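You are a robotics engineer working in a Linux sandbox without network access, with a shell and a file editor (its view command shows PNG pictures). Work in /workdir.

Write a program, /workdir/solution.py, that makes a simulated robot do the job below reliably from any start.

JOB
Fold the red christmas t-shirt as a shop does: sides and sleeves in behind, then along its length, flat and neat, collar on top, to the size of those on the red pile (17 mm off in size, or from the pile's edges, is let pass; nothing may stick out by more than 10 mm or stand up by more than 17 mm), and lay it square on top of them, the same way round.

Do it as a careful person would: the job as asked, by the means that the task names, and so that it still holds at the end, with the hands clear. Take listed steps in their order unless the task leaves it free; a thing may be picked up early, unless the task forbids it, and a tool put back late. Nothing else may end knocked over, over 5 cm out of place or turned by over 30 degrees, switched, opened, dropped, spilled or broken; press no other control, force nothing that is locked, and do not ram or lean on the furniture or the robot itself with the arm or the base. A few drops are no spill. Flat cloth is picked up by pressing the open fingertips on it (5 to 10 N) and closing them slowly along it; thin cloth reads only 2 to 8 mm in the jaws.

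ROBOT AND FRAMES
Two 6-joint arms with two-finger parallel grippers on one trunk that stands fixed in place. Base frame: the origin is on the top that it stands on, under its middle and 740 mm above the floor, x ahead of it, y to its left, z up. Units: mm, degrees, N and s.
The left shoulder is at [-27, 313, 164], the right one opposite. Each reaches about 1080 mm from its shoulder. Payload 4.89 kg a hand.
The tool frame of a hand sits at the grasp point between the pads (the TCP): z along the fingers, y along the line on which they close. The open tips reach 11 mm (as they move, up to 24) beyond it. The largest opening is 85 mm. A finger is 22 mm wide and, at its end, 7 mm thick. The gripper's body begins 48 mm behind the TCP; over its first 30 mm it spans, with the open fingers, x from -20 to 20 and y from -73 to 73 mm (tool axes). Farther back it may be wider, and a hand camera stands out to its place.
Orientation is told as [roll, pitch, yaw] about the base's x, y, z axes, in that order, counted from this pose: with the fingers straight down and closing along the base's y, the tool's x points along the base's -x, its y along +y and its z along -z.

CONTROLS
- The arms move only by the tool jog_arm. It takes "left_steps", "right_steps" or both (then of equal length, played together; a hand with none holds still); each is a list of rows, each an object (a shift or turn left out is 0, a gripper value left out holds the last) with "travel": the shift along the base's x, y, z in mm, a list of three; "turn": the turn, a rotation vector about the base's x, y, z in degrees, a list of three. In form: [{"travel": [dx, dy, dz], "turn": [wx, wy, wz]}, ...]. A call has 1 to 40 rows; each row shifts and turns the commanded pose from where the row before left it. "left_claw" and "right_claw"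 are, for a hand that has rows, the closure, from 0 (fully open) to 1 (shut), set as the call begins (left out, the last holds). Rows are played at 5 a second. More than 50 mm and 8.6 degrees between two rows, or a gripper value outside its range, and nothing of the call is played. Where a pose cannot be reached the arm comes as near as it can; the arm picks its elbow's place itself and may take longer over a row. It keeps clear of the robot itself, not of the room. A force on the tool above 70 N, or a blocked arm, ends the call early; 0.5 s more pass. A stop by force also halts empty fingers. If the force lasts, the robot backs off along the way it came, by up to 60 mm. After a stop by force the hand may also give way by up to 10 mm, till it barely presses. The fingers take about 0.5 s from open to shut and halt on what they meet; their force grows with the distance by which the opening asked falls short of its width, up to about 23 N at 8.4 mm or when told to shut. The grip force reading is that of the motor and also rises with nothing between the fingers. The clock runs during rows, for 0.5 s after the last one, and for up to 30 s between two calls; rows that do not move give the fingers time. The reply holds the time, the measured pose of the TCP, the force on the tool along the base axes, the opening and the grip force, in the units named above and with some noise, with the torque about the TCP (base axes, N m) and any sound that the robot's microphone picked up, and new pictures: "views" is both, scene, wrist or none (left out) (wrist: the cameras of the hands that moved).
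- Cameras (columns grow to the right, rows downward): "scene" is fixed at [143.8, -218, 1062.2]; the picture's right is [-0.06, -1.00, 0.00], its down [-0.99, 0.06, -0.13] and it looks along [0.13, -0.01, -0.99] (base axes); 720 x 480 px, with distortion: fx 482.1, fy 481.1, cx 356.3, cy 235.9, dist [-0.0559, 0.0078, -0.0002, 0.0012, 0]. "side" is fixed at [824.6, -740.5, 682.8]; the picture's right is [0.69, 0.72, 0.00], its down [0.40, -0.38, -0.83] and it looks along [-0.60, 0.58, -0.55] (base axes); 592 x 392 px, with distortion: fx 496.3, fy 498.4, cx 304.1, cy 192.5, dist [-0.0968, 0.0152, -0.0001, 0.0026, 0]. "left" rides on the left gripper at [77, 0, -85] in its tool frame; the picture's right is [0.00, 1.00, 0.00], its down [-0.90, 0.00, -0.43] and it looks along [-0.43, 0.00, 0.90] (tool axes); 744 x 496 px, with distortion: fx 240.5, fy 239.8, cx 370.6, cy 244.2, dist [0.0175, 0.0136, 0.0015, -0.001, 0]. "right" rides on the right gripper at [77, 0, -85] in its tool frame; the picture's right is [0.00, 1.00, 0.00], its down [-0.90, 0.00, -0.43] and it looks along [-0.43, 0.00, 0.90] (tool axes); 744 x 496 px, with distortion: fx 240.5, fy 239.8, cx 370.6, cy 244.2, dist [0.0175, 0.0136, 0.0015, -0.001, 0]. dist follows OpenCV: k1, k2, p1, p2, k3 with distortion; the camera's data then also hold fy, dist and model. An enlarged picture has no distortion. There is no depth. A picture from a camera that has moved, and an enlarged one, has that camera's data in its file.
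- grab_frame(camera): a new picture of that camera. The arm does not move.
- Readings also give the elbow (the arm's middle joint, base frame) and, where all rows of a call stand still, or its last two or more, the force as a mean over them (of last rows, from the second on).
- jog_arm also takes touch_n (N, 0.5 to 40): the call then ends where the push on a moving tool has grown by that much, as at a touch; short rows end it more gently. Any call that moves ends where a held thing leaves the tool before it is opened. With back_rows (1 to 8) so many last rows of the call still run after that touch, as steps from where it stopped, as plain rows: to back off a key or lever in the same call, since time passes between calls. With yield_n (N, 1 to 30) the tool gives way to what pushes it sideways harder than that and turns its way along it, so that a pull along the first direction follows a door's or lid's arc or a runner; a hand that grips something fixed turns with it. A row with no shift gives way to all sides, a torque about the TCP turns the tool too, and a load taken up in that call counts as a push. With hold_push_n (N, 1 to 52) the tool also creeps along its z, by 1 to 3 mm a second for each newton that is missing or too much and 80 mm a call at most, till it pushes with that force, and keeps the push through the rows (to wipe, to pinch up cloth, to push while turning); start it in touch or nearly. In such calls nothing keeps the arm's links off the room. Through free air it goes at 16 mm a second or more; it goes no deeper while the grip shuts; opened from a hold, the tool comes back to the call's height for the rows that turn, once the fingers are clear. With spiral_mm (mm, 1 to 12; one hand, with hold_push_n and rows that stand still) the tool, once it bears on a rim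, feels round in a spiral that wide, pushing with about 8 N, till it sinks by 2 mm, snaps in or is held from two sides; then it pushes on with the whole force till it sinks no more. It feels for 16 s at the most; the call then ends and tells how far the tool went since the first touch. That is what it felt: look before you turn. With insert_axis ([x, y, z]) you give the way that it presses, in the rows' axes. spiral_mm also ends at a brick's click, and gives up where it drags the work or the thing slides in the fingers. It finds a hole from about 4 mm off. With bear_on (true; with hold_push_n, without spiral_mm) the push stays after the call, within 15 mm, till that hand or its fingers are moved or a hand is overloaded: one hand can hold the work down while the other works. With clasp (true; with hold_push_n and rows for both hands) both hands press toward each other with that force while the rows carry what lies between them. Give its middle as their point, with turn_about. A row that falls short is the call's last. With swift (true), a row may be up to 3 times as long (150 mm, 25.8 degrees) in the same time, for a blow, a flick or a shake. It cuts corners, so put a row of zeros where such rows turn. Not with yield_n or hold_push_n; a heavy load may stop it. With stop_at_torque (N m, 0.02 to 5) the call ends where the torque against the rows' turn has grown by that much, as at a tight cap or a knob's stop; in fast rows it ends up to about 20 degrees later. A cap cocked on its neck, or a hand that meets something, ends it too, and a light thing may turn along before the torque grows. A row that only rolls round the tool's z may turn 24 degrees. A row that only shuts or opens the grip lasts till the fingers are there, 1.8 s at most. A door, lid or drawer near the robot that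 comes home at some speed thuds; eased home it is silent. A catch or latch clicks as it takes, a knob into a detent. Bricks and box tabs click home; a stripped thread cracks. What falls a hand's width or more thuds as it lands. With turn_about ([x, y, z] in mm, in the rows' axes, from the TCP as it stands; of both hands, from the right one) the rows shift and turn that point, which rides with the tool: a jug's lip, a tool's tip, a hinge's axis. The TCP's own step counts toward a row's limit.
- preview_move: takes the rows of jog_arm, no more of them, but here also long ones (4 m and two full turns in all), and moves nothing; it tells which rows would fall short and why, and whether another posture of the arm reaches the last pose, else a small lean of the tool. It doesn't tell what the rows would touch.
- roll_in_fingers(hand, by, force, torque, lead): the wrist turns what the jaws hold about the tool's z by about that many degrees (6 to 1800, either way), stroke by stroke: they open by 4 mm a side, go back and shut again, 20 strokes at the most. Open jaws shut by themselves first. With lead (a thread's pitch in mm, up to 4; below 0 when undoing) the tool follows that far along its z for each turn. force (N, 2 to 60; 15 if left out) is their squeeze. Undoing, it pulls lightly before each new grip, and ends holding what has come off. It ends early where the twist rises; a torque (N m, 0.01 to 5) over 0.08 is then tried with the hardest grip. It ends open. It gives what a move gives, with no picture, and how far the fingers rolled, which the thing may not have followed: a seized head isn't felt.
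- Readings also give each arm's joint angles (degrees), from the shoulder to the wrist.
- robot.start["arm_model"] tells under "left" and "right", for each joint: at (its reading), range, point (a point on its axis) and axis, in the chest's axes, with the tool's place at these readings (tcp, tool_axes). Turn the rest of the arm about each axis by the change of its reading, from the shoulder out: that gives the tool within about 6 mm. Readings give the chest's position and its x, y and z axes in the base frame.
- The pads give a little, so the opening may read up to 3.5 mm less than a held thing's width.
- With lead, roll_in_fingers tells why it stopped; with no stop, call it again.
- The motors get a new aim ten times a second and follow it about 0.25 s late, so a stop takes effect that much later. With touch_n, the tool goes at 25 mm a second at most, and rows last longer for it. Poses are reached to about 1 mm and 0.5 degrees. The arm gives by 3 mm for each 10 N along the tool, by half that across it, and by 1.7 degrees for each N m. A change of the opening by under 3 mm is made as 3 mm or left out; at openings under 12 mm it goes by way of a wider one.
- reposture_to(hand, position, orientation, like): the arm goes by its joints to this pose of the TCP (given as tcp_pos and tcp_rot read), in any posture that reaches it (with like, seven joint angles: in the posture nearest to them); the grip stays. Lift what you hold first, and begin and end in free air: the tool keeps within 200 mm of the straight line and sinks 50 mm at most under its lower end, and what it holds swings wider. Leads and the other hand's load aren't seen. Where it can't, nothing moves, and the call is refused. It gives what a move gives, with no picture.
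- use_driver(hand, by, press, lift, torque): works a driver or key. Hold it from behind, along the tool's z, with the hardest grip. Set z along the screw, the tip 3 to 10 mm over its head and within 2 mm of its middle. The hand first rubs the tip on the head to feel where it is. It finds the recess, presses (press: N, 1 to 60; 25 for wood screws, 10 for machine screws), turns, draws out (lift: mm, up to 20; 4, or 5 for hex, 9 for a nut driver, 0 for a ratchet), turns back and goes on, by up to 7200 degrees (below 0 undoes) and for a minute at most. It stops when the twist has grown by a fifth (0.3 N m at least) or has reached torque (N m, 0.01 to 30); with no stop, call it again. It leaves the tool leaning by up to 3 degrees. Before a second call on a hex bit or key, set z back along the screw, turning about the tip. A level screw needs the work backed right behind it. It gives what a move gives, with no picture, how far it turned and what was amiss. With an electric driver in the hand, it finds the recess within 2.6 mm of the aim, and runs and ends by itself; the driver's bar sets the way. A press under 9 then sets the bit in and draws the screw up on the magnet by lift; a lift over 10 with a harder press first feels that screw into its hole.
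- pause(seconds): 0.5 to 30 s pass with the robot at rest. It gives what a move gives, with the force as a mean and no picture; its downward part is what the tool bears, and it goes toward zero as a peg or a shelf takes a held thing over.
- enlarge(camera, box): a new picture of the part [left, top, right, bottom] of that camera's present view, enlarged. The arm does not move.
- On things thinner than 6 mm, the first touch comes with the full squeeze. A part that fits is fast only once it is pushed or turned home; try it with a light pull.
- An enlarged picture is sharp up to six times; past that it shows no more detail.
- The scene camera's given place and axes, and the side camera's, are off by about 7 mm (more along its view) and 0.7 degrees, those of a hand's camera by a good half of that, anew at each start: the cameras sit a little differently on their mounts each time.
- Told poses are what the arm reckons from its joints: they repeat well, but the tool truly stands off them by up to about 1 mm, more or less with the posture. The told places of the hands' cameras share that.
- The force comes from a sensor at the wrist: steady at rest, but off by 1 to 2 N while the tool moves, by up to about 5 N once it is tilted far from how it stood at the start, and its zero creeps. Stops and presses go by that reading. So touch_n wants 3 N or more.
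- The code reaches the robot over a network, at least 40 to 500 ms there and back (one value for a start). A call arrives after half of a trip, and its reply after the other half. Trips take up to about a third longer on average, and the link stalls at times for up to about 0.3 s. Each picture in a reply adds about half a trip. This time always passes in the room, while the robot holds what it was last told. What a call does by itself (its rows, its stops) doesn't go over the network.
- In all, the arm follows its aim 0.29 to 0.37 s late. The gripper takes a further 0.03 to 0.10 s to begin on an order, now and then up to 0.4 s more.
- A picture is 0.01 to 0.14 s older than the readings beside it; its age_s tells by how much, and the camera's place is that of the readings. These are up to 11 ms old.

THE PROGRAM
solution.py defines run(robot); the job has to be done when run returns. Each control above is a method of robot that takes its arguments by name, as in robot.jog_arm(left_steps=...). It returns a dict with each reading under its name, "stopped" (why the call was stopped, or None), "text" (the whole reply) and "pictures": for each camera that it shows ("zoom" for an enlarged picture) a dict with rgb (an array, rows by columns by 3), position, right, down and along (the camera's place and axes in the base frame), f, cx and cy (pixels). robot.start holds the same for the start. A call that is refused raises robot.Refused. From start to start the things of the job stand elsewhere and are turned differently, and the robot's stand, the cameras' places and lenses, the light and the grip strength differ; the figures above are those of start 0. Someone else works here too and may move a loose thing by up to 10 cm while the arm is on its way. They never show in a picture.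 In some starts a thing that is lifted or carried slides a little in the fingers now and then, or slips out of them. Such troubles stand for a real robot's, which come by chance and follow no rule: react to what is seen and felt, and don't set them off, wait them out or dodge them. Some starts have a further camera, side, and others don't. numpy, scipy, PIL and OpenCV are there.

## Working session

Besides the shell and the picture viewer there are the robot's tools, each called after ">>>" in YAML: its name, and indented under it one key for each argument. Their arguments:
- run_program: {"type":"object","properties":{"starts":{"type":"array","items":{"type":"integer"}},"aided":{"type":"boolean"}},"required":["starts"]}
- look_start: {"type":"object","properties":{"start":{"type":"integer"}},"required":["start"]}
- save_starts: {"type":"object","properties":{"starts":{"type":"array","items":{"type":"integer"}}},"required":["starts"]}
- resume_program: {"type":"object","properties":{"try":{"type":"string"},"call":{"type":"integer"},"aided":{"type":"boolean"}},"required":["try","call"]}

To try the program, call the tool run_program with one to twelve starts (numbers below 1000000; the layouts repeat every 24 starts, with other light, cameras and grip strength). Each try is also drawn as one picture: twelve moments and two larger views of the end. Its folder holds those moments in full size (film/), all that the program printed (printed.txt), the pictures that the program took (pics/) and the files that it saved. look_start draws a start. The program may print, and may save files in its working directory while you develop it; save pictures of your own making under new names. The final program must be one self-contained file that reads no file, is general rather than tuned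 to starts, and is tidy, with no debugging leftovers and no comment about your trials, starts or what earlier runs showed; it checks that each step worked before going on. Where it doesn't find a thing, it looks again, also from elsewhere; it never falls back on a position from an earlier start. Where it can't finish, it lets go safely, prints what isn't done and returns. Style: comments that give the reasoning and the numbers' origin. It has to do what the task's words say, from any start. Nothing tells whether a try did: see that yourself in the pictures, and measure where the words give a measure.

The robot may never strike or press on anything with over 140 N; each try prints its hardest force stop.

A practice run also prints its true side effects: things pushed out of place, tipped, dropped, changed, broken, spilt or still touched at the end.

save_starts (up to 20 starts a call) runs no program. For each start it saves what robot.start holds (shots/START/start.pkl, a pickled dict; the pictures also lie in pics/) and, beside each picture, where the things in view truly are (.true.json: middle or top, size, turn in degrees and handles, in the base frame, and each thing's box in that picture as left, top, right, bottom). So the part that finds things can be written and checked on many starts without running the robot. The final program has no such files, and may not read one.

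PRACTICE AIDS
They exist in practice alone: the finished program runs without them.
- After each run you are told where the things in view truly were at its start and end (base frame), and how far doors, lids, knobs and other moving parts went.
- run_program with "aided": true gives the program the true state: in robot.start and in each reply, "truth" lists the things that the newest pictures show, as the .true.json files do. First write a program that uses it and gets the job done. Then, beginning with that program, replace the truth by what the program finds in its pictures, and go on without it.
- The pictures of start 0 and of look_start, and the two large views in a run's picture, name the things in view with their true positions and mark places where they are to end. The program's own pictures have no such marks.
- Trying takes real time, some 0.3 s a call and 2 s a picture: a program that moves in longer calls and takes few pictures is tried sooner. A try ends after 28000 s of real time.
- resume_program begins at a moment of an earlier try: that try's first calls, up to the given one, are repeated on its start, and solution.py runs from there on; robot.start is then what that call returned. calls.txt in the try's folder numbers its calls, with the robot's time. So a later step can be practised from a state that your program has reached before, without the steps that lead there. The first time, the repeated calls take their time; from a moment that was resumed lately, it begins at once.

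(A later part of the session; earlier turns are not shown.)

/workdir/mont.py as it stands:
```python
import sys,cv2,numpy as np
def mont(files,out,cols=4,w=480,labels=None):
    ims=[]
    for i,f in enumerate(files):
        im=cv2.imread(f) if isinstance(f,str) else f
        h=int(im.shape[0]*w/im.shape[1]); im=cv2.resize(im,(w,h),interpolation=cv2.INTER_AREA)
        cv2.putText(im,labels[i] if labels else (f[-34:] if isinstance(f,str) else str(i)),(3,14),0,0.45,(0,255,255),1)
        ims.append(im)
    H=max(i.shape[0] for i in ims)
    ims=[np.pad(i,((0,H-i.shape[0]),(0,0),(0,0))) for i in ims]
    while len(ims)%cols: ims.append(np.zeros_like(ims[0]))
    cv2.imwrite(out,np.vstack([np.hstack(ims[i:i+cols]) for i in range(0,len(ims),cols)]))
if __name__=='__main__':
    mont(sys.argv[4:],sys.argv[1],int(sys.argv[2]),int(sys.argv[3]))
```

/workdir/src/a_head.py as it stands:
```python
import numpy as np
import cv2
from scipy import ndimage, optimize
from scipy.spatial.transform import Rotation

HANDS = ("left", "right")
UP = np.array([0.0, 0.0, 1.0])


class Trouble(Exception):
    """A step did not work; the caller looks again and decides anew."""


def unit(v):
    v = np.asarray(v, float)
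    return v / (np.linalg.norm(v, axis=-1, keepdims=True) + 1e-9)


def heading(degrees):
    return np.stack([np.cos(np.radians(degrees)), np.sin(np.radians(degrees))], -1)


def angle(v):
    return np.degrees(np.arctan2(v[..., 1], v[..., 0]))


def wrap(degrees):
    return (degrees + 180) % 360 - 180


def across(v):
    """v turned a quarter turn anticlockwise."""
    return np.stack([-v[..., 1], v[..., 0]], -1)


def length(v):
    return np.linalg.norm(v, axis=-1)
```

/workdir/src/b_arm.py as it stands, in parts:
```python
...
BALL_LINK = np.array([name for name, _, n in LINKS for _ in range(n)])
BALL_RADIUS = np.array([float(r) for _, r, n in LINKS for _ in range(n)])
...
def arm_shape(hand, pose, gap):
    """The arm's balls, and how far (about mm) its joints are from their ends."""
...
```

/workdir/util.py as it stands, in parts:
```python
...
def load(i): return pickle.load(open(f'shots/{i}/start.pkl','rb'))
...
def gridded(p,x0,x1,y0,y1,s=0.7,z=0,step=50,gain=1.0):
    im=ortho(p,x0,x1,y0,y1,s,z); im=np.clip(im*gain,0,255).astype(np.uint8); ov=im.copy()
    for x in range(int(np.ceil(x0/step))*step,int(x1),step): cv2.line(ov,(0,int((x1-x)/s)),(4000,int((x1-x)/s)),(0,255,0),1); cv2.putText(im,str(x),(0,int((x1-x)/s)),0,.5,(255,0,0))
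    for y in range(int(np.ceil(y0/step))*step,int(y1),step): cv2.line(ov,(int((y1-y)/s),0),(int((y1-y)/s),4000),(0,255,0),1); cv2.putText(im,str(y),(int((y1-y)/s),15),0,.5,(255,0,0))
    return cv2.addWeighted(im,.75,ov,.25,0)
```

```bash
cd /workdir; for k in 16 40 64 88 20 8 13 0 24 6 30 19; do echo "=== $k"; grep -v '^    T' runs/012_start$k/log.txt | grep -v '^   [a-z_/]* [0-9]' | cut -c1-230 | tail -22; ls runs/012_start$k | tr '\n' ' '; echo; done 2>&1 | grep -v '^  File\|^    [a-zA-Z^]' | head -200
```

```text
=== 16
    ! ["stopped in row 5 (right hand): the force on the tool changed by as much as was asked; the commanded pose now lies on the row's line, as far along as the tool got"]
span 459.8
rot 53.6
choice 8.7 (0, 1)
    ! ["stopped in row 3 (left hand): the force on the tool changed by as much as was asked; the commanded pose now lies on the row's line, as far along as the tool got"]
span 272.7
laid 44.0 [[428.0, -108.0], [182.0, -97.0], [195.0, -89.0], [515.0, 45.0]]
Traceback (most recent call last):
<run_path>.Trouble: no choice

real 476.1
a0.png a1.png b0.png b1.png calls.txt film film.png log.txt pics printed.txt solution.py 
=== 40
rot 86.7
choice 3.2 (1, 0)
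    ! ["stopped in row 4 (right hand): the force on the tool changed by as much as was asked; the commanded pose now lies on the row's line, as far along as the tool got"]
span 306.3
laid 25.0 [[464.0, -131.0], [170.0, -100.0], [178.0, 202.0], [525.0, 79.0]]
choice 0.5 (1, 0)
fold1 39.0
choice 0.5 (1, 0)
    ! ['stopped in row 10 (right hand): the force on the tool passed its limit at 70 N (the readings are from after the stop); the commanded pose is now the measured one']
look(A,mid-[40,0],280),mid,name='c1'); zoom(A,mid,250,'c2')
    ~~~~~~~~~^^^^^^^^^^^^^^^^^^^^^^^^
                                            ~~~~~~^^^^^^^^^^^^^
    ~~~~~~^^^^^^^
<run_path>.Trouble: a move ended early: stopped in row 10 (right hand): the force on the tool passed its limit at 70 N (the readings are from after the stop); the commanded pose is now the measured one

real 560.8
a0.png a1.png b0.png b1.png c0.png calls.txt film film.png log.txt pics printed.txt solution.py 
=== 64
b -158.5
choice 0.3 (1,)
tail [338.5, -29.0] [[406.0, -240.0], [313.0, -50.0], [336.0, -30.0], [393.0, -314.0]]
choice 0.0 (0,)
    ! ["stopped in row 5 (left hand): the force on the tool changed by as much as was asked; the commanded pose now lies on the row's line, as far along as the tool got"]
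span 470.6
rot 90.0
choice 3.2 (1, 0)
    ! ["stopped in row 4 (left hand): the force on the tool changed by as much as was asked; the commanded pose now lies on the row's line, as far along as the tool got"]
span 307.3
laid 23.0 [[471.0, -148.0], [164.0, -107.0], [205.0, 230.0], [577.0, 170.0]]
choice 1.3 (1, 0)
fold1 45.0
choice 0.5 (1, 0)
strip [358.9, 93.7] [-0.1, -1.0] [432.8, 240.9] 41.0
choice 2.1 (1, 0)
packet [292.3, 106.9] [-0.2, -1.0] [236.8, 241.7] 60.0
choice 10.1 (1, 0)
final [293.4, -271.9] [1.0, 0.1] [280.0, 245.8] [267.0, -276.0] 76.0
real 701.0
a0.png a1.png b0.png b1.png c0.png c1.png c2.png calls.txt d0.png d1.png e0.png e1.png e2.png film film.png log.txt pics printed.txt solution.py 
=== 88
    ! ["stopped in row 5 (right hand): the force on the tool changed by as much as was asked; the commanded pose now lies on the row's line, as far along as the tool got"]
span 461.9
rot 89.2
choice 4.5 (1, 0)
    ! ["stopped in row 4 (right hand): the force on the tool changed by as much as was asked; the commanded pose now lies on the row's line, as far along as the tool got"]
span 301.8
laid 31.0 [[472.0, -137.0], [170.0, -105.0], [183.0, 170.0], [551.0, 107.0]]
choice 0.4 (1, 0)
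    ! ['stopped in row 16 (left hand): the held thing left the tool; the commanded pose is now the measured one']
True,sleeve_at,wipe,255 if FAMA else None); blob(look(A,mid),mid,name='c0'); log('fold1',top(A))
    ~~~~~~~~~^^^^^^^^^^^^^^^^^^^^^^^^^^^^^^^^^^^^^^^^^^^^^
                                            ~~~~~~^^^^^^^^^^^^^
    ~~~~~~^^^^^^^
<run_path>.Trouble: a move ended early: stopped in row 16 (left hand): the held thing left the tool; the commanded pose is now the measured one

real 526.5
a0.png a1.png b0.png b1.png calls.txt film film.png log.txt pics printed.txt solution.py 
=== 20
choice 5.8 (1, 0)
    ! ["stopped in row 4 (right hand): the force on the tool changed by as much as was asked; the commanded pose now lies on the row's line, as far along as the tool got"]
span 303.7
laid 22.0 [[473.0, -67.0], [171.0, -37.0], [197.0, 265.0], [542.0, 173.0]]
choice 7.4 (1, 0)
fold1 33.0
choice 1.0 (1, 0)
    ! ['stopped in row 8 (left hand): the held thing left the tool; the commanded pose is now the measured one']
 538, in job
    ~~~~~~~~~^^^^^^^^^^^^^^^^^^^^^^^^
                                            ~~~~~~^^^^^^^^^^^^^
    ~~~~~~^^^^^^^
<run_path>.Trouble: a move ended early: stopped in row 8 (left hand): the held thing left the tool; the commanded pose is now the measured one

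real 509.2
a0.png a1.png b0.png b1.png c0.png calls.txt film film.png log.txt pics printed.txt solution.py 
=== 8
b -96.9
choice 0.4 (1,)
tail [374.5, 35.5] [[380.0, -249.0], [313.0, 15.0], [372.0, 39.0], [395.0, -251.0]]
choice 0.1 (0,)
    ! ["stopped in row 4 (left hand): the force on the tool changed by as much as was asked; the commanded pose now lies on the row's line, as far along as the tool got"]
span 451.5
rot 89.9
choice 5.4 (1, 0)
    ! ["stopped in row 4 (right hand): the force on the tool changed by as much as was asked; the commanded pose now lies on the row's line, as far along as the tool got"]
span 316.5
laid 28.0 [[467.0, -72.0], [179.0, -44.0], [131.0, 261.0], [544.0, 196.0]]
choice 2.5 (1, 0)
fold1 36.0
choice 20.5 (1, 0)
strip [408.0, 142.4] [-0.0, -1.0] [443.3, 198.0] 64.0
choice 2.2 (0, 1)
packet [304.0, 162.9] [-0.5, -0.9] [255.7, 244.4] 54.0
choice 18.1 (1, 0)
final [164.9, -167.3] [0.9, 0.3] [305.7, 285.7] [145.0, -207.0] 77.0
real 724.8
a0.png a1.png b0.png b1.png c0.png c1.png c2.png calls.txt d0.png d1.png e0.png e1.png e2.png film film.png log.txt pics printed.txt solution.py 
=== 13
    ! ["stopped in row 5 (right hand): the force on the tool changed by as much as was asked; the commanded pose now lies on the row's line, as far along as the tool got"]
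span 471.0
rot 91.9
choice 6.9 (1, 0)
    ! ["left hand out of reach, approached as far as the arm can: row 5 (row 5: the arm can't take that pose from this posture; short by 6.0 mm and 0.0 degrees)", "stopped in row 5 (right hand): the force on the tool changed by as
span 302.2
laid 23.0 [[464.0, -8.0], [168.0, 4.0], [204.0, 308.0], [504.0, 243.0]]
Traceback (most recent call last):
<run_path>.Trouble: no choice

real 467.0
a0.png a1.png b0.png b1.png calls.txt film film.png log.txt pics printed.txt solution.py 
=== 0
    ! ["stopped in row 4 (left hand): the force on the tool changed by as much as was asked; the commanded pose now lies on the row's line, as far along as the tool got"]
span 452.7
rot -103.1
choice 12.2 (1, 0)
    ! ["stopped in row 2 (left hand): the force on the tool changed by as much as was asked; the commanded pose now lies on the row's line, as far along as the tool got"]
span 263.0
laid 49.0 [[464.0, -99.0], [444.0, 51.0], [207.0, -123.0], [224.0, -241.0]]
Traceback (most recent call last):
<run_path>.Trouble: no choice

real 495.2
a0.png a1.png b0.png b1.png calls.txt film film.png log.txt pics printed.txt solution.py 
=== 24
    ! ["stopped in row 4 (right hand): the force on the tool changed by as much as was asked; the commanded pose now lies on the row's line, as far along as the tool got"]
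span 449.1
rot 80.9
choice 3.6 (1, 0)
    ! ["stopped in row 4 (left hand): the force on the tool changed by as much as was asked; the commanded pose now lies on the row's line, as far along as the tool got"]
span 281.0
laid 28.0 [[243.0, -197.0], [168.0, -9.0], [405.0, 15.0], [458.0, -206.0]]
Traceback (most recent call last):
<run_path>.Trouble: no choice

real 481.3
a0.png a1.png b0.png b1.png calls.txt film film.png log.txt pics printed.txt solution.py 
=== 6
rot 85.0
choice 2.9 (1, 0)
    ! ["stopped in row 3 (right hand): the force on the tool changed by as much as was asked; the commanded pose now lies on the row's line, as far along as the tool got"]
span 289.2
laid 32.0 [[417.0, 242.0], [192.0, 200.0], [418.0, 230.0], [454.0, 43.0]]
    ! ['the left upper arm leant on something, up to 29 N', 'stopped in row 4 (left hand): the arm was blocked (upper arm on something outside); the commanded pose is now the measured one']
s(robot))
         ~~~^^^^^^^^^^^^^
         ~~~~^^^^^^^^^^^
    ~~~~~~~~^^^^^^^^^^^^^^^^^^^^^^^^^^^
    ~~~~~~~~~^^^^^^^^^^^^^^^^^^^^^^^^^^^^^^
<run_path>.Trouble: a move ended early: stopped in row 4 (left hand): the arm was blocked (upper arm on something outside); the commanded pose is now the measured one

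real 536.8
a0.png a1.png b0.png calls.txt film film.png log.txt pics printed.txt solution.py 
=== 30
choice 0.0 (0,)
    ! ["stopped in row 4 (right hand): the force on the tool changed by as much as was asked; the commanded pose now lies on the row's line, as far along as the tool got"]
span 452.0
rot -106.2
choice 9.8 (1, 0)
    ! ['the left upper arm leant on something, up to 39 N', 'hardest press of base, trunk or arm so far: 37 N', 'stopped in row 5 (left hand): the arm was blocked (upper arm on something outside); the commanded pose is now the mea
.py", line 559, in run
         ~~~^^^^^^^^^^^^^
                                            ~~~~~~^^^^^^^^^
    ~~~~~~^^^^^^^
<run_path>.Trouble: a move ended early: stopped in row 5 (left hand): the arm was blocked (upper arm on something outside); the commanded pose is now the measured one

real 466.7
a0.png a1.png calls.txt film film.png log.txt pics printed.txt solution.py 
=== 19
    ! ["stopped in row 4 (left hand): the force on the tool changed by as much as was asked; the commanded pose now lies on the row's line, as far along as the tool got"]
span 443.5
rot -117.6
choice 8.0 (1, 0)
    ! ["stopped in row 3 (right hand): the force on the tool changed by as much as was asked; the commanded pose now lies on the row's line, as far along as the tool got"]
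span 283.8
laid 28.0 [[159.0, 52.0], [403.0, 70.0], [469.0, -164.0], [175.0, -199.0]]
```

```bash
cd /workdir; F=""; for k in 16 40 64 88 20 8 13 0 24; do for n in a1 b1; do [ -f runs/012_start$k/$n.png ] && F="$F runs/012_start$k/$n.png"; done; done; python3 mont.py v/m.png 6 300 $F
```

```text
(no output)
```

View /workdir/v/m.png

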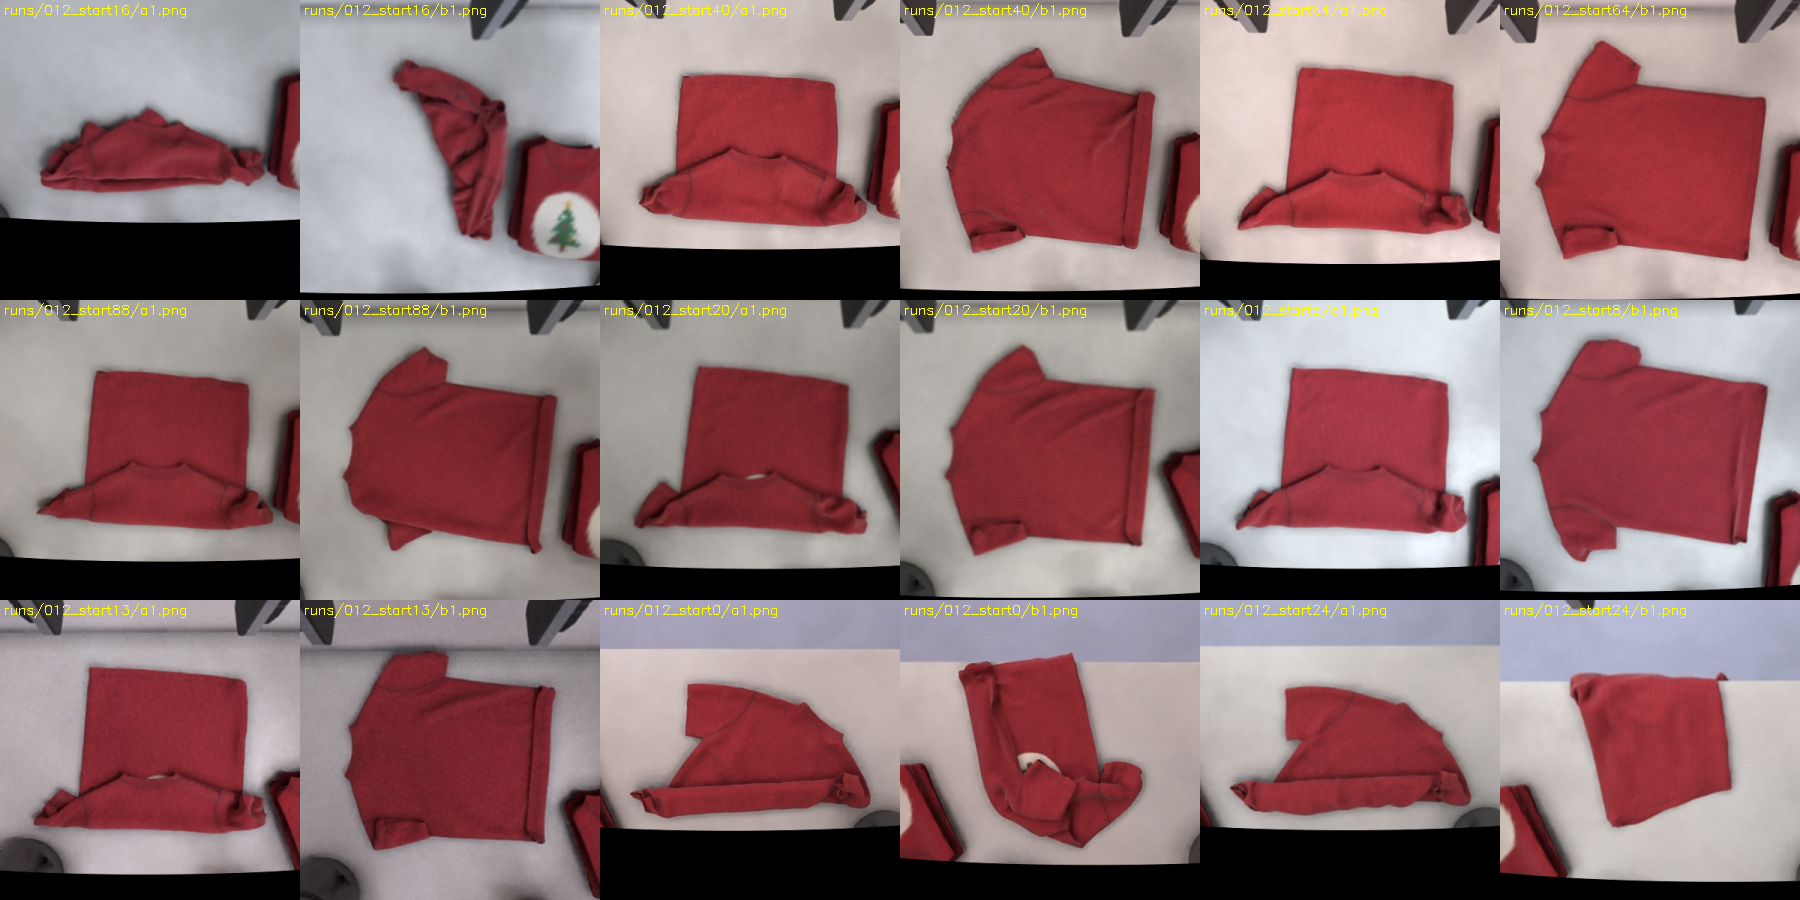

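```bash
cd /workdir; F=""; for k in 64 8; do for n in c0 c1 c2 d0 e0 e1; do F="$F runs/012_start$k/$n.png"; done; done; python3 mont.py v/m.png 6 300 $F runs/012_start40/c0.png runs/012_start20/c0.png runs/012_start64/b0.png runs/012_start8/b0.png runs/012_start64/e2.png runs/012_start8/e2.png; grep -v '^    T' runs/012_start64/log.txt | sed -n '28,90p' | cut -c1-200
```

```text
    ! ["stopped in row 4 (left hand): the force on the tool changed by as much as was asked; the commanded pose now lies on the row's line, as far along as the tool got"]
span 307.3
   hem_lay 54.8 | [170,-106,8,-6,0,0] F[1,1,2] 3.2/20 | [470,-141,8,-6,-1,-2] F[-2,0,0] 2.4/20 top 27.0
   hem_lay/release 55.9 | [170,-106,8,-6,0,0] F[0,1,1] 25.2/0 | [470,-141,8,-6,-1,-2] F[0,0,0] 25.2/0 top 23.0
laid 23.0 [[471.0, -148.0], [164.0, -107.0], [205.0, 230.0], [577.0, 170.0]]
   look/travel 59.6 | [453,87,380,0,15,0] F[-1,0,0] 85.3/0 | [390,-420,260,-6,0,0] F[0,1,0] 25.2/0 top 23.0
choice 1.3 (1, 0)
   pinch/travel 64.7 | [215,223,90,83,0,-4] F[0,0,0] 29.5/0 | [171,-119,90,83,0,0] F[0,0,0] 30.4/0 top 23.0
   side_fold/pinch 66.2 | [215,223,1,83,0,-4] F[-1,0,7] 30.0/0 | [171,-119,0,83,0,0] F[-2,0,5] 30.4/0 top 23.0
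   side_fold/pinch 67.8 | [215,223,2,83,0,-4] F[-1,-1,7] 4.3/6 | [171,-119,1,83,0,0] F[2,0,7] 3.6/20 top 34.0
   side_fold/follow 72.7 | [372,169,9,83,0,-1] F[-1,1,2] 4.1/4 | [248,-128,9,83,0,0] F[-1,0,2] 3.6/19 top 39.0
   side_fold/release 73.8 | [372,169,9,83,0,-1] F[0,1,1] 29.5/0 | [248,-128,9,83,0,0] F[-1,1,0] 29.5/0 top 39.0
   look/travel 78.2 | [436,87,330,0,15,0] F[0,1,0] 85.3/0 | [390,-420,260,83,0,0] F[0,0,0] 29.5/0 top 45.0
fold1 45.0
choice 0.5 (1, 0)
   pinch/travel 83.0 | [476,211,90,-86,0,0] F[0,1,1] 30.0/0 | [446,-114,90,94,0,0] F[0,0,0] 29.5/0 top 45.0
   side_fold/pinch 84.5 | [476,211,0,-86,0,0] F[0,1,5] 30.4/0 | [446,-114,0,94,0,0] F[1,0,2] 29.5/0 top 45.0
   side_fold/pinch 85.5 | [476,211,-1,-86,0,0] F[-1,1,7] 30.4/0 | [446,-114,-1,94,0,0] F[0,0,5] 30.0/0 top 45.0
   side_fold/pinch 87.3 | [476,211,0,-86,0,0] F[-1,1,6] 4.1/5 | [446,-114,0,94,0,0] F[-1,0,5] 2.4/19 top 45.0
   side_fold/follow 92.1 | [303,186,9,-86,0,0] F[2,0,3] 4.1/5 | [460,-113,9,94,0,0] F[0,0,0] 2.4/20 top 44.0
   side_fold/release 93.2 | [303,186,9,-86,0,0] F[0,1,1] 30.0/0 | [460,-113,9,94,0,0] F[0,0,0] 30.4/0 top 41.0
   look/travel 97.5 | [378,87,280,0,15,0] F[0,1,0] 85.3/0 | [390,-420,260,94,0,0] F[0,1,-1] 30.4/0 top 41.0
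strip [358.9, 93.7] [-0.1, -1.0] [432.8, 240.9] 41.0
choice 2.1 (1, 0)
   pinch/travel 103.2 | [412,-116,90,-5,4,0] F[0,1,0] 34.0/0 | [272,-104,90,-5,-4,0] F[0,0,0] 34.4/0 top 41.0
   pinch 104.7 | [412,-116,2,-5,4,0] F[0,0,1] 34.0/0 | [272,-104,3,-5,-4,0] F[-1,0,6] 35.1/1 top 41.0
   pinch 105.7 | [412,-116,1,-5,4,0] F[0,1,4] 34.4/0 | [272,-104,2,-5,-4,0] F[-1,0,6] 35.1/0 top 41.0
   pinch 106.8 | [412,-116,2,-5,4,0] F[0,1,3] 3.2/20 | [272,-104,4,-5,-4,0] F[1,0,7] 2.8/19 top 40.0
   follow 111.7 | [360,159,20,0,5,3] F[0,0,1] 3.2/20 | [220,159,20,0,-6,-5] F[0,0,0] 2.4/20 top 65.0
   release 112.8 | [360,159,20,0,5,3] F[0,0,0] 30.4/0 | [220,159,20,0,-6,-5] F[0,0,0] 30.4/0 top 60.0
   look/travel 117.1 | [370,89,230,0,15,0] F[0,1,0] 85.3/0 | [390,-420,260,0,0,0] F[0,1,-1] 30.4/0 top 60.0
packet [292.3, 106.9] [-0.2, -1.0] [236.8, 241.7] 60.0
choice 10.1 (1, 0)
   pinch/travel 125.1 | [343,-7,90,-189,5,0] F[0,1,1] 44.8/0 | [209,15,90,-9,-6,0] F[0,0,0] 44.4/0 top 60.0
   pinch 126.6 | [343,-7,4,-189,5,0] F[0,2,8] 45.2/1 | [209,15,4,-9,-6,0] F[0,0,0] 44.4/0 top 53.0
   pinch 127.5 | [343,-7,5,-189,5,0] F[0,2,8] 45.2/2 | [209,15,3,-9,-6,0] F[0,0,1] 44.4/0 top 53.0
   pinch 128.4 | [343,-7,5,-189,5,0] F[0,2,7] 45.2/1 | [209,15,1,-9,-6,0] F[0,0,2] 44.8/0 top 53.0
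   pinch 129.3 | [343,-7,5,-189,5,0] F[-1,1,7] 45.2/1 | [209,15,0,-9,-6,0] F[0,0,5] 44.8/0 top 52.0
   pinch 131.0 | [343,-7,8,-189,5,0] F[0,0,4] 2.4/20 | [209,15,2,-9,-6,0] F[0,0,5] 3.2/19 top 49.0
   follow 137.9 | [415,-231,278,-99,1,4] F[0,1,0] 2.4/20 | [394,-365,278,81,4,5] F[0,1,-1] 2.8/19 top 290.0
   follow 142.1 | [184,-194,52,-99,-4,13] F[1,0,1] 2.4/20 | [163,-328,52,81,16,21] F[1,1,1] 2.8/20 top 73.0
   release 143.2 | [184,-194,52,-99,-4,13] F[0,0,1] 30.0/0 | [163,-328,52,81,16,21] F[-2,1,1] 30.0/0 top 73.0
   look/travel 147.9 | [390,420,260,-99,0,0] F[0,0,0] 30.4/0 | [378,-276,260,0,15,0] F[-1,1,-1] 85.3/0 top 76.0
final [293.4, -271.9] [1.0, 0.1] [280.0, 245.8] [267.0, -276.0] 76.0
real 701.0
```

View /workdir/v/m.png

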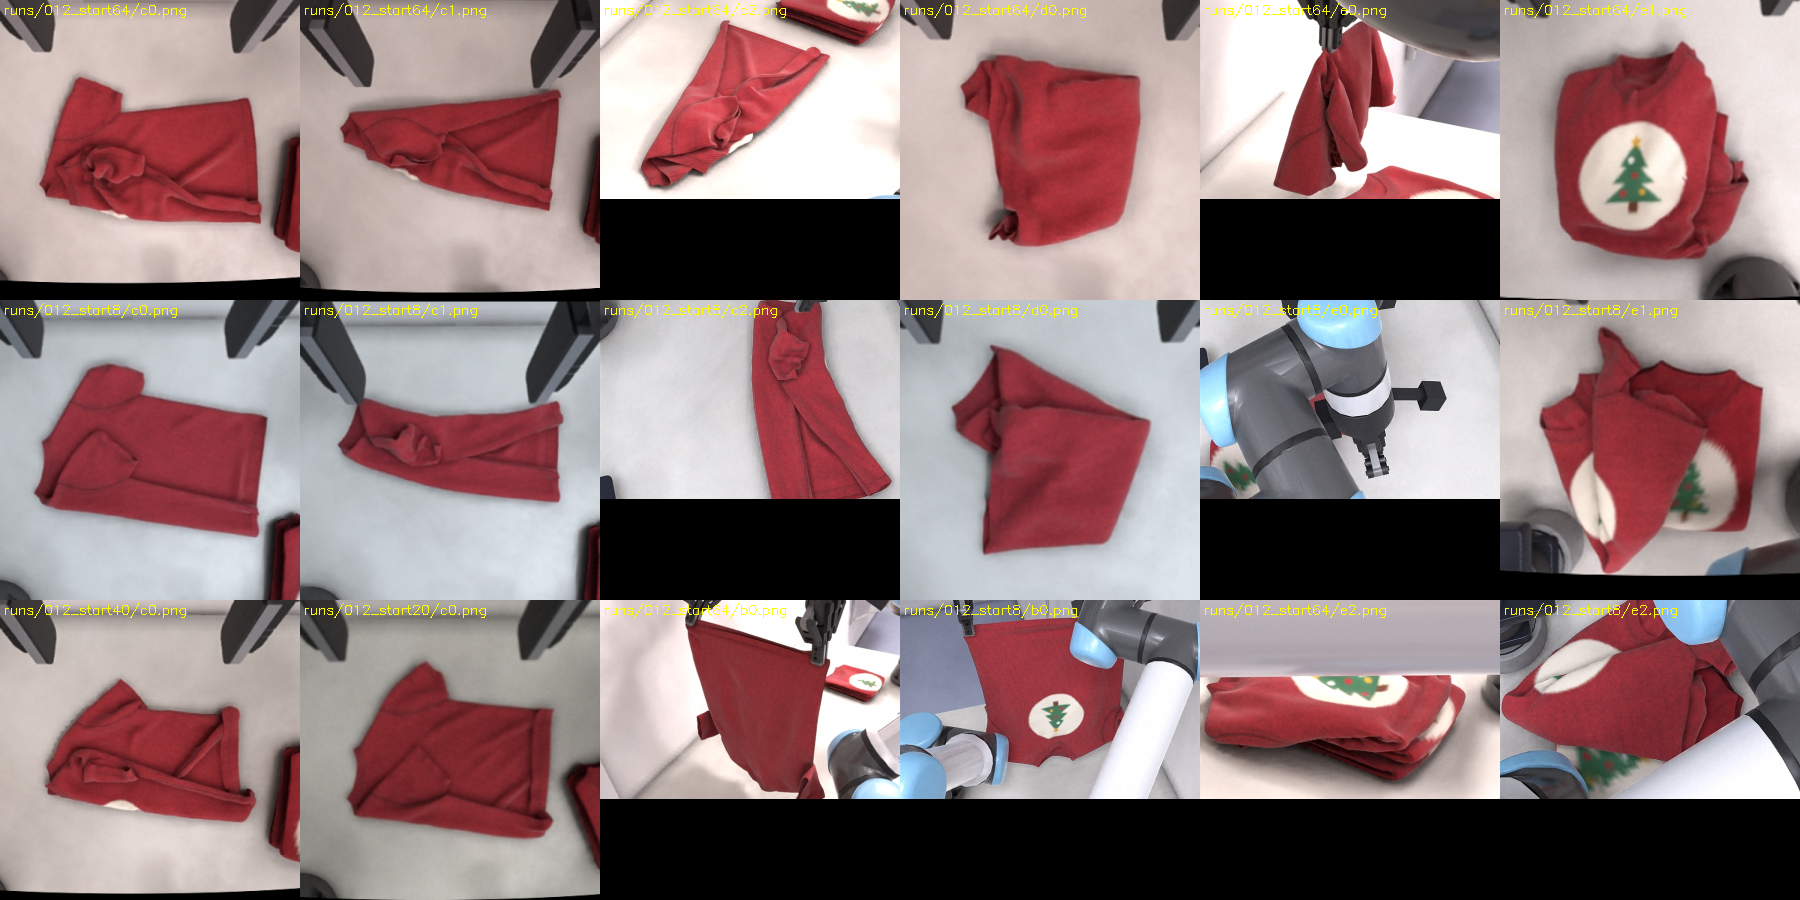

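```bash
cd /workdir; for k in 6 30 19; do echo == $k; grep -v '^    T' runs/012_start$k/log.txt | grep -B3 -A1 'leant' | cut -c1-220; done; python3 - <<'E'
import cv2,numpy as np
from util import *
from mont import mont
ims=[]
for i in (0,4,6,19,12,21):
    s=load(i); ims.append(gridded(s['pictures']['scene'],-500,600,-800,800,s=2.6,step=100))
mont(ims,'v/m.png',3,615,['0','4','6','19','12','21'])
E
```

```text
== 6
   hem_lay/release 63.2 | [160,204,8,99,2,-4] F[0,0,0] 25.3/0 | [440,249,8,99,0,0] F[1,1,2] 25.3/0 top 32.0
laid 32.0 [[417.0, 242.0], [192.0, 200.0], [418.0, 230.0], [454.0, 43.0]]
   look/travel 64.5 | [433,17,380,0,15,0] F[0,0,0] 85.1/0 | [390,-420,260,99,0,0] F[0,0,0] 25.3/0 top 38.0
    ! ['the left upper arm leant on something, up to 29 N', 'stopped in row 4 (left hand): the arm was blocked (upper arm on something outside); the commanded pose is now the measured one']
s(robot))
== 30
   hem_lay/pinch 54.2 | [166,223,3,-65,6,-14] F[0,0,7] 30.9/0 | [247,50,0,115,0,0] F[0,-1,11] 30.0/1 top 43.0
   hem_lay/pinch 56.4 | [166,223,4,-65,6,-14] F[1,-1,4] 4.0/31 | [247,50,1,115,0,0] F[0,-1,10] 4.4/8 top 42.0
   hem_lay/follow 58.1 | [511,-256,440,-171,-14,13] F[2,-1,-1] 3.6/32 | [246,-298,440,9,15,6] F[0,1,1] 4.0/7 top 110.0
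    ! ['the left upper arm leant on something, up to 39 N', 'hardest press of base, trunk or arm so far: 37 N', 'stopped in row 5 (left hand): the arm was blocked (upper arm on something outside); the commanded pose is n
.py", line 559, in run
== 19
   side_fold/pinch 75.2 | [167,43,1,-85,0,0] F[0,0,7] 30.4/1 | [205,-155,-1,-85,0,4] F[0,0,6] 30.4/0 top 28.0
   side_fold/pinch 76.5 | [167,43,2,-85,0,0] F[1,0,6] 2.7/37 | [205,-155,0,-85,0,4] F[0,1,7] 3.2/36 top 29.0
   side_fold/follow 79.1 | [171,53,9,-90,0,0] F[-3,-7,0] 2.7/37 | [269,-222,9,-90,2,8] F[2,8,0] 3.2/36 top 46.0
    ! ['the right upper arm leant on something, up to 27 N', 'stopped in row 10 (right hand): the arm was blocked (upper arm on something outside); the commanded pose is now the measured one']
f FAMA else None); blob(look(A,mid),mid,name='c0'); log('fold1',top(A))
```

View /workdir/v/m.png

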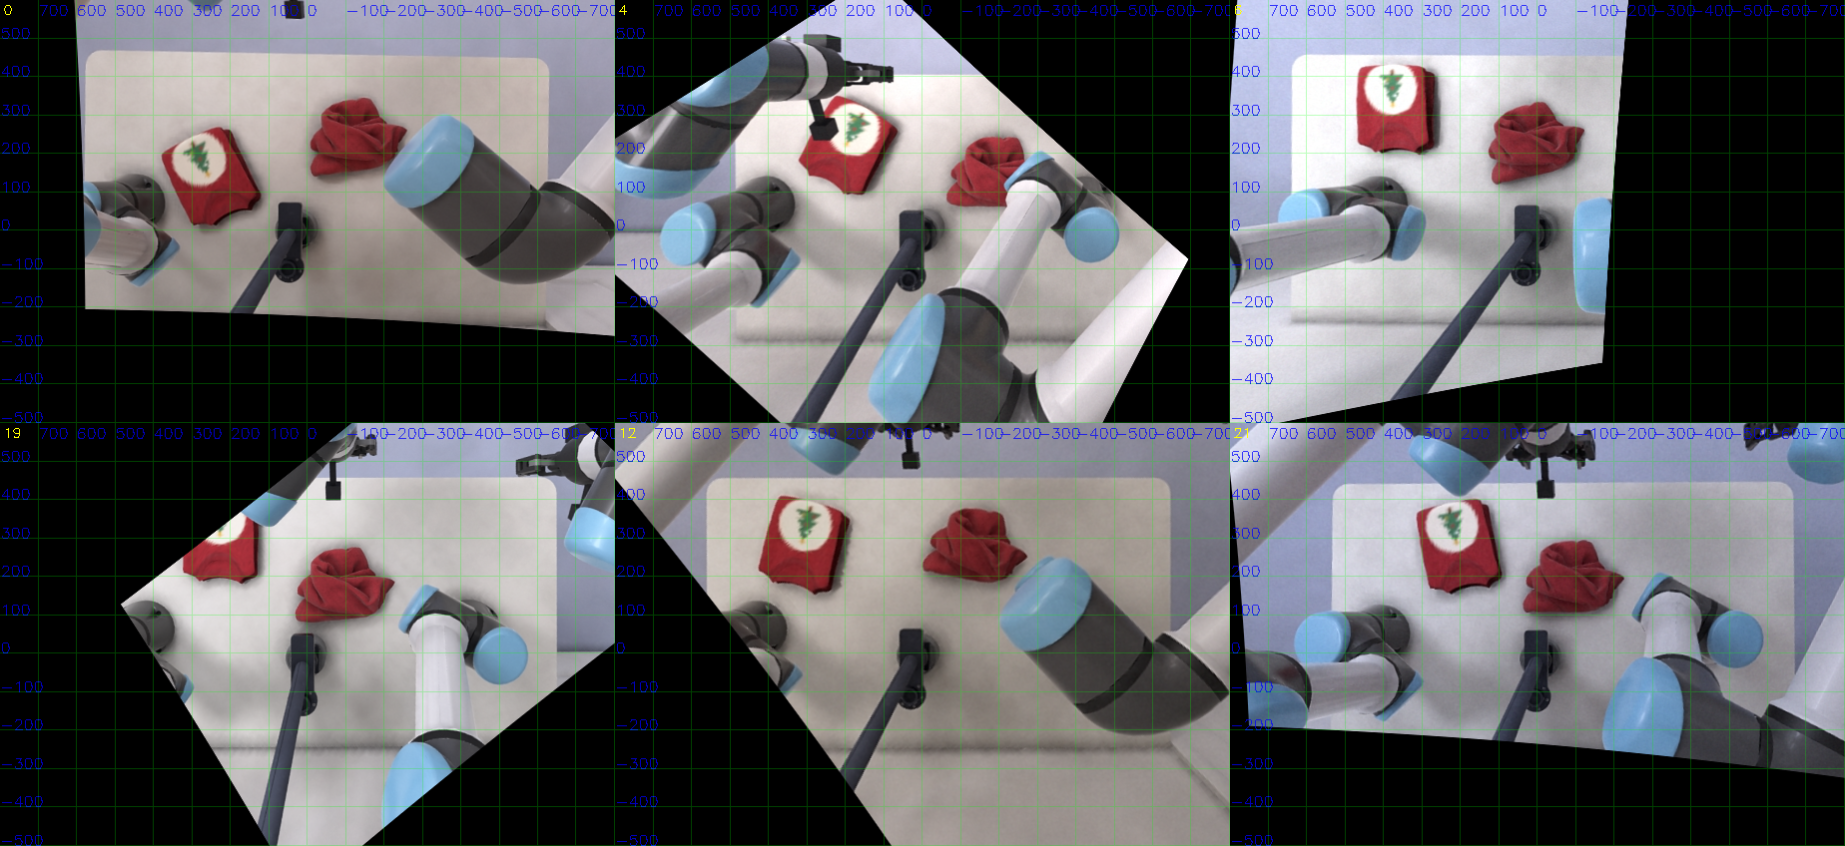

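```bash
cd /workdir; ls runs/012_start30/film runs/012_start30/pics | head -40; tail -5 runs/012_start30/calls.txt | cut -c1-600; tail -3 runs/012_start6/calls.txt | cut -c1-600;  python3 mont.py v/m.png 3 620 $(for k in 30 6 19; do ls runs/012_start$k/film/* | tail -2; done)
```

```text
runs/012_start30/film:
00_0s.png
01_7s.png
02_15s.png
03_15s.png
04_22s.png
05_30s.png
06_37s.png
07_43s.png
08_52s.png
09_52s.png
10_58s.png
11_58s.png

runs/012_start30/pics:
000_left.json
000_left.png
000_right.json
000_right.png
000_scene.json
000_scene.png
000_side.json
000_side.png
008_left.json
008_left.png
021_left.json
021_left.png
15 43.5 s grab_frame
16 52.2 s jog_arm
17 54.2 s jog_arm
18 56.4 s jog_arm
19 58.1 s jog_arm
23 61.0 s jog_arm
24 63.2 s jog_arm
25 64.5 s jog_arm
```

View /workdir/v/m.png

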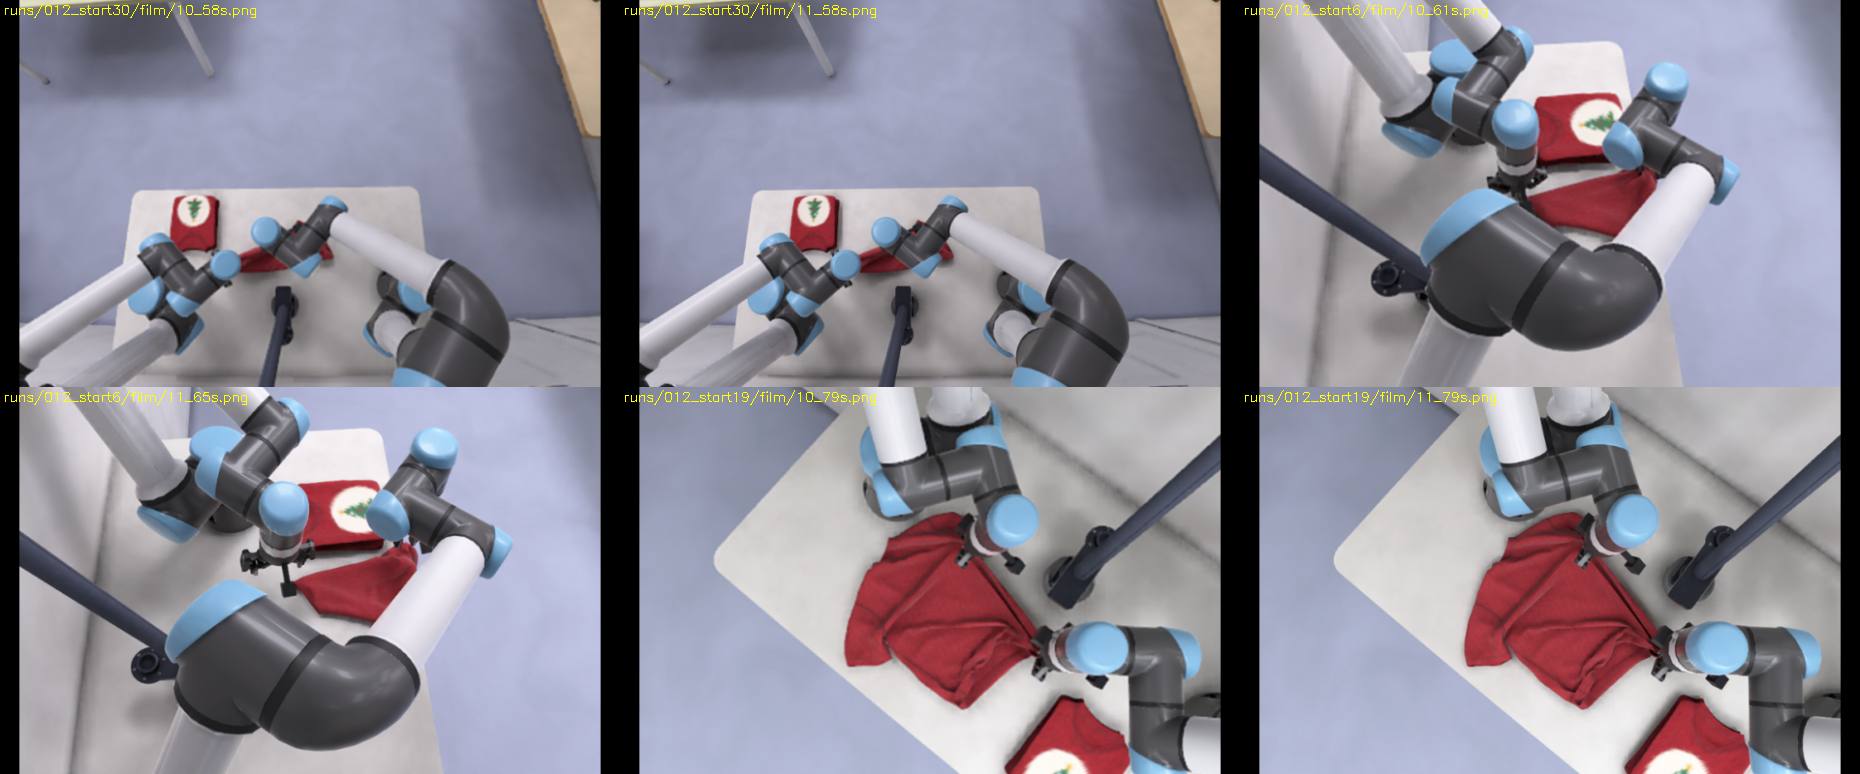

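```bash
cd /workdir; cat > t3.py <<'E'
exec(open('src/a_head.py').read()+open('src/b_arm.py').read())
for h,p in ((0,(166,223,4,-65,6,-14)),(0,(166,223,60,-65,6,-14)),(0,(166,223,120,-65,0,0)),(0,(160,204,8,99,2,-4)),(0,(160,204,90,99,2,-4)),(1,(140,-220,18,-90,0,8)),(1,(150,-220,18,-90,0,8))):
    b,s=arm_shape(h,np.array(p,float),30)
    k=(b[:,0]-BALL_RADIUS).argmin(); print(p,BALL_LINK[k],b[k].round(),(b[k,0]-BALL_RADIUS[k]).round())
E
python3 t3.py; grep -i -B1 -A12 'leant' runs/012_start30/printed.txt | head; python3 - <<'E'
import pickle
s=pickle.load(open('/workdir/shots/6/start.pkl','rb'))
print(s['text'][:3000])
E
python3 mont.py v/m.png 3 620 shots/6/pics/000_side.png shots/19/pics/000_side.png shots/0/pics/000_side.png shots/4/pics/000_side.png shots/12/pics/000_side.png shots/21/pics/000_side.png 2>&1 | tail -1; ls shots/*/pics/000_side.png
```

```text
(166, 223, 4, -65, 6, -14) upper [-98. 364. 578.] -168.0
(166, 223, 60, -65, 6, -14) upper [-153.  404.  557.] -223.0
(166, 223, 120, -65, 0, 0) upper [-275.  425.  459.] -345.0
(160, 204, 8, 99, 2, -4) upper [-143.  390.  561.] -213.0
(160, 204, 90, 99, 2, -4) upper [-215.  439.  516.] -285.0
(140, -220, 18, -90, 0, 8) upper [-170. -429.  547.] -240.0
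(150, -220, 18, -90, 0, 8) upper [-165. -418.  550.] -235.0
time_s: 0.0
left_tcp_pos: [533.0, 174.6, 340.6]
left_tcp_rot: [0.0, 0.0, 0.0]
left_wrist_force: [0.0, 0.0, 0.0]
left_wrist_torque: [0.0, 0.0, 0.0]
left_finger_gap: 85.1
left_grip_force: 0.1
left_joint angles: [12.8, 3.2, 0.0, 87.6, 90.9, 90.0, 12.8]
left_elbow: [82.1, 408.0, 588.0]
right_tcp_pos: [576.1, -253.7, 276.4]
right_tcp_rot: [0.0, 0.0, 0.0]
right_wrist_force: [0.0, 0.0, 0.0]
right_wrist_torque: [0.0, 0.0, 0.0]
right_finger_gap: 85.1
right_grip_force: 0.0
right_joint angles: [3.6, 5.3, 0.0, 94.8, 100.1, 90.0, 3.6]
right_elbow: [99.1, -411.0, 586.9]
chest position: [-0.1, 0.0, 164.0]
chest axes: [[1.0, -0.0002, 0.0], [0.0002, 1.0, 0.0], [0.0, 0.0, 1.0]]
shots/0/pics/000_side.png
shots/1/pics/000_side.png
shots/10/pics/000_side.png
shots/11/pics/000_side.png
shots/12/pics/000_side.png
shots/13/pics/000_side.png
shots/14/pics/000_side.png
shots/15/pics/000_side.png
shots/16/pics/000_side.png
shots/17/pics/000_side.png
shots/18/pics/000_side.png
shots/19/pics/000_side.png
shots/2/pics/000_side.png
shots/20/pics/000_side.png
shots/21/pics/000_side.png
shots/22/pics/000_side.png
shots/23/pics/000_side.png
shots/24/pics/000_side.png
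shots/25/pics/000_side.png
shots/3/pics/000_side.png
shots/4/pics/000_side.png
shots/48/pics/000_side.png
shots/5/pics/000_side.png
shots/6/pics/000_side.png
shots/7/pics/000_side.png
shots/8/pics/000_side.png
shots/9/pics/000_side.png
```

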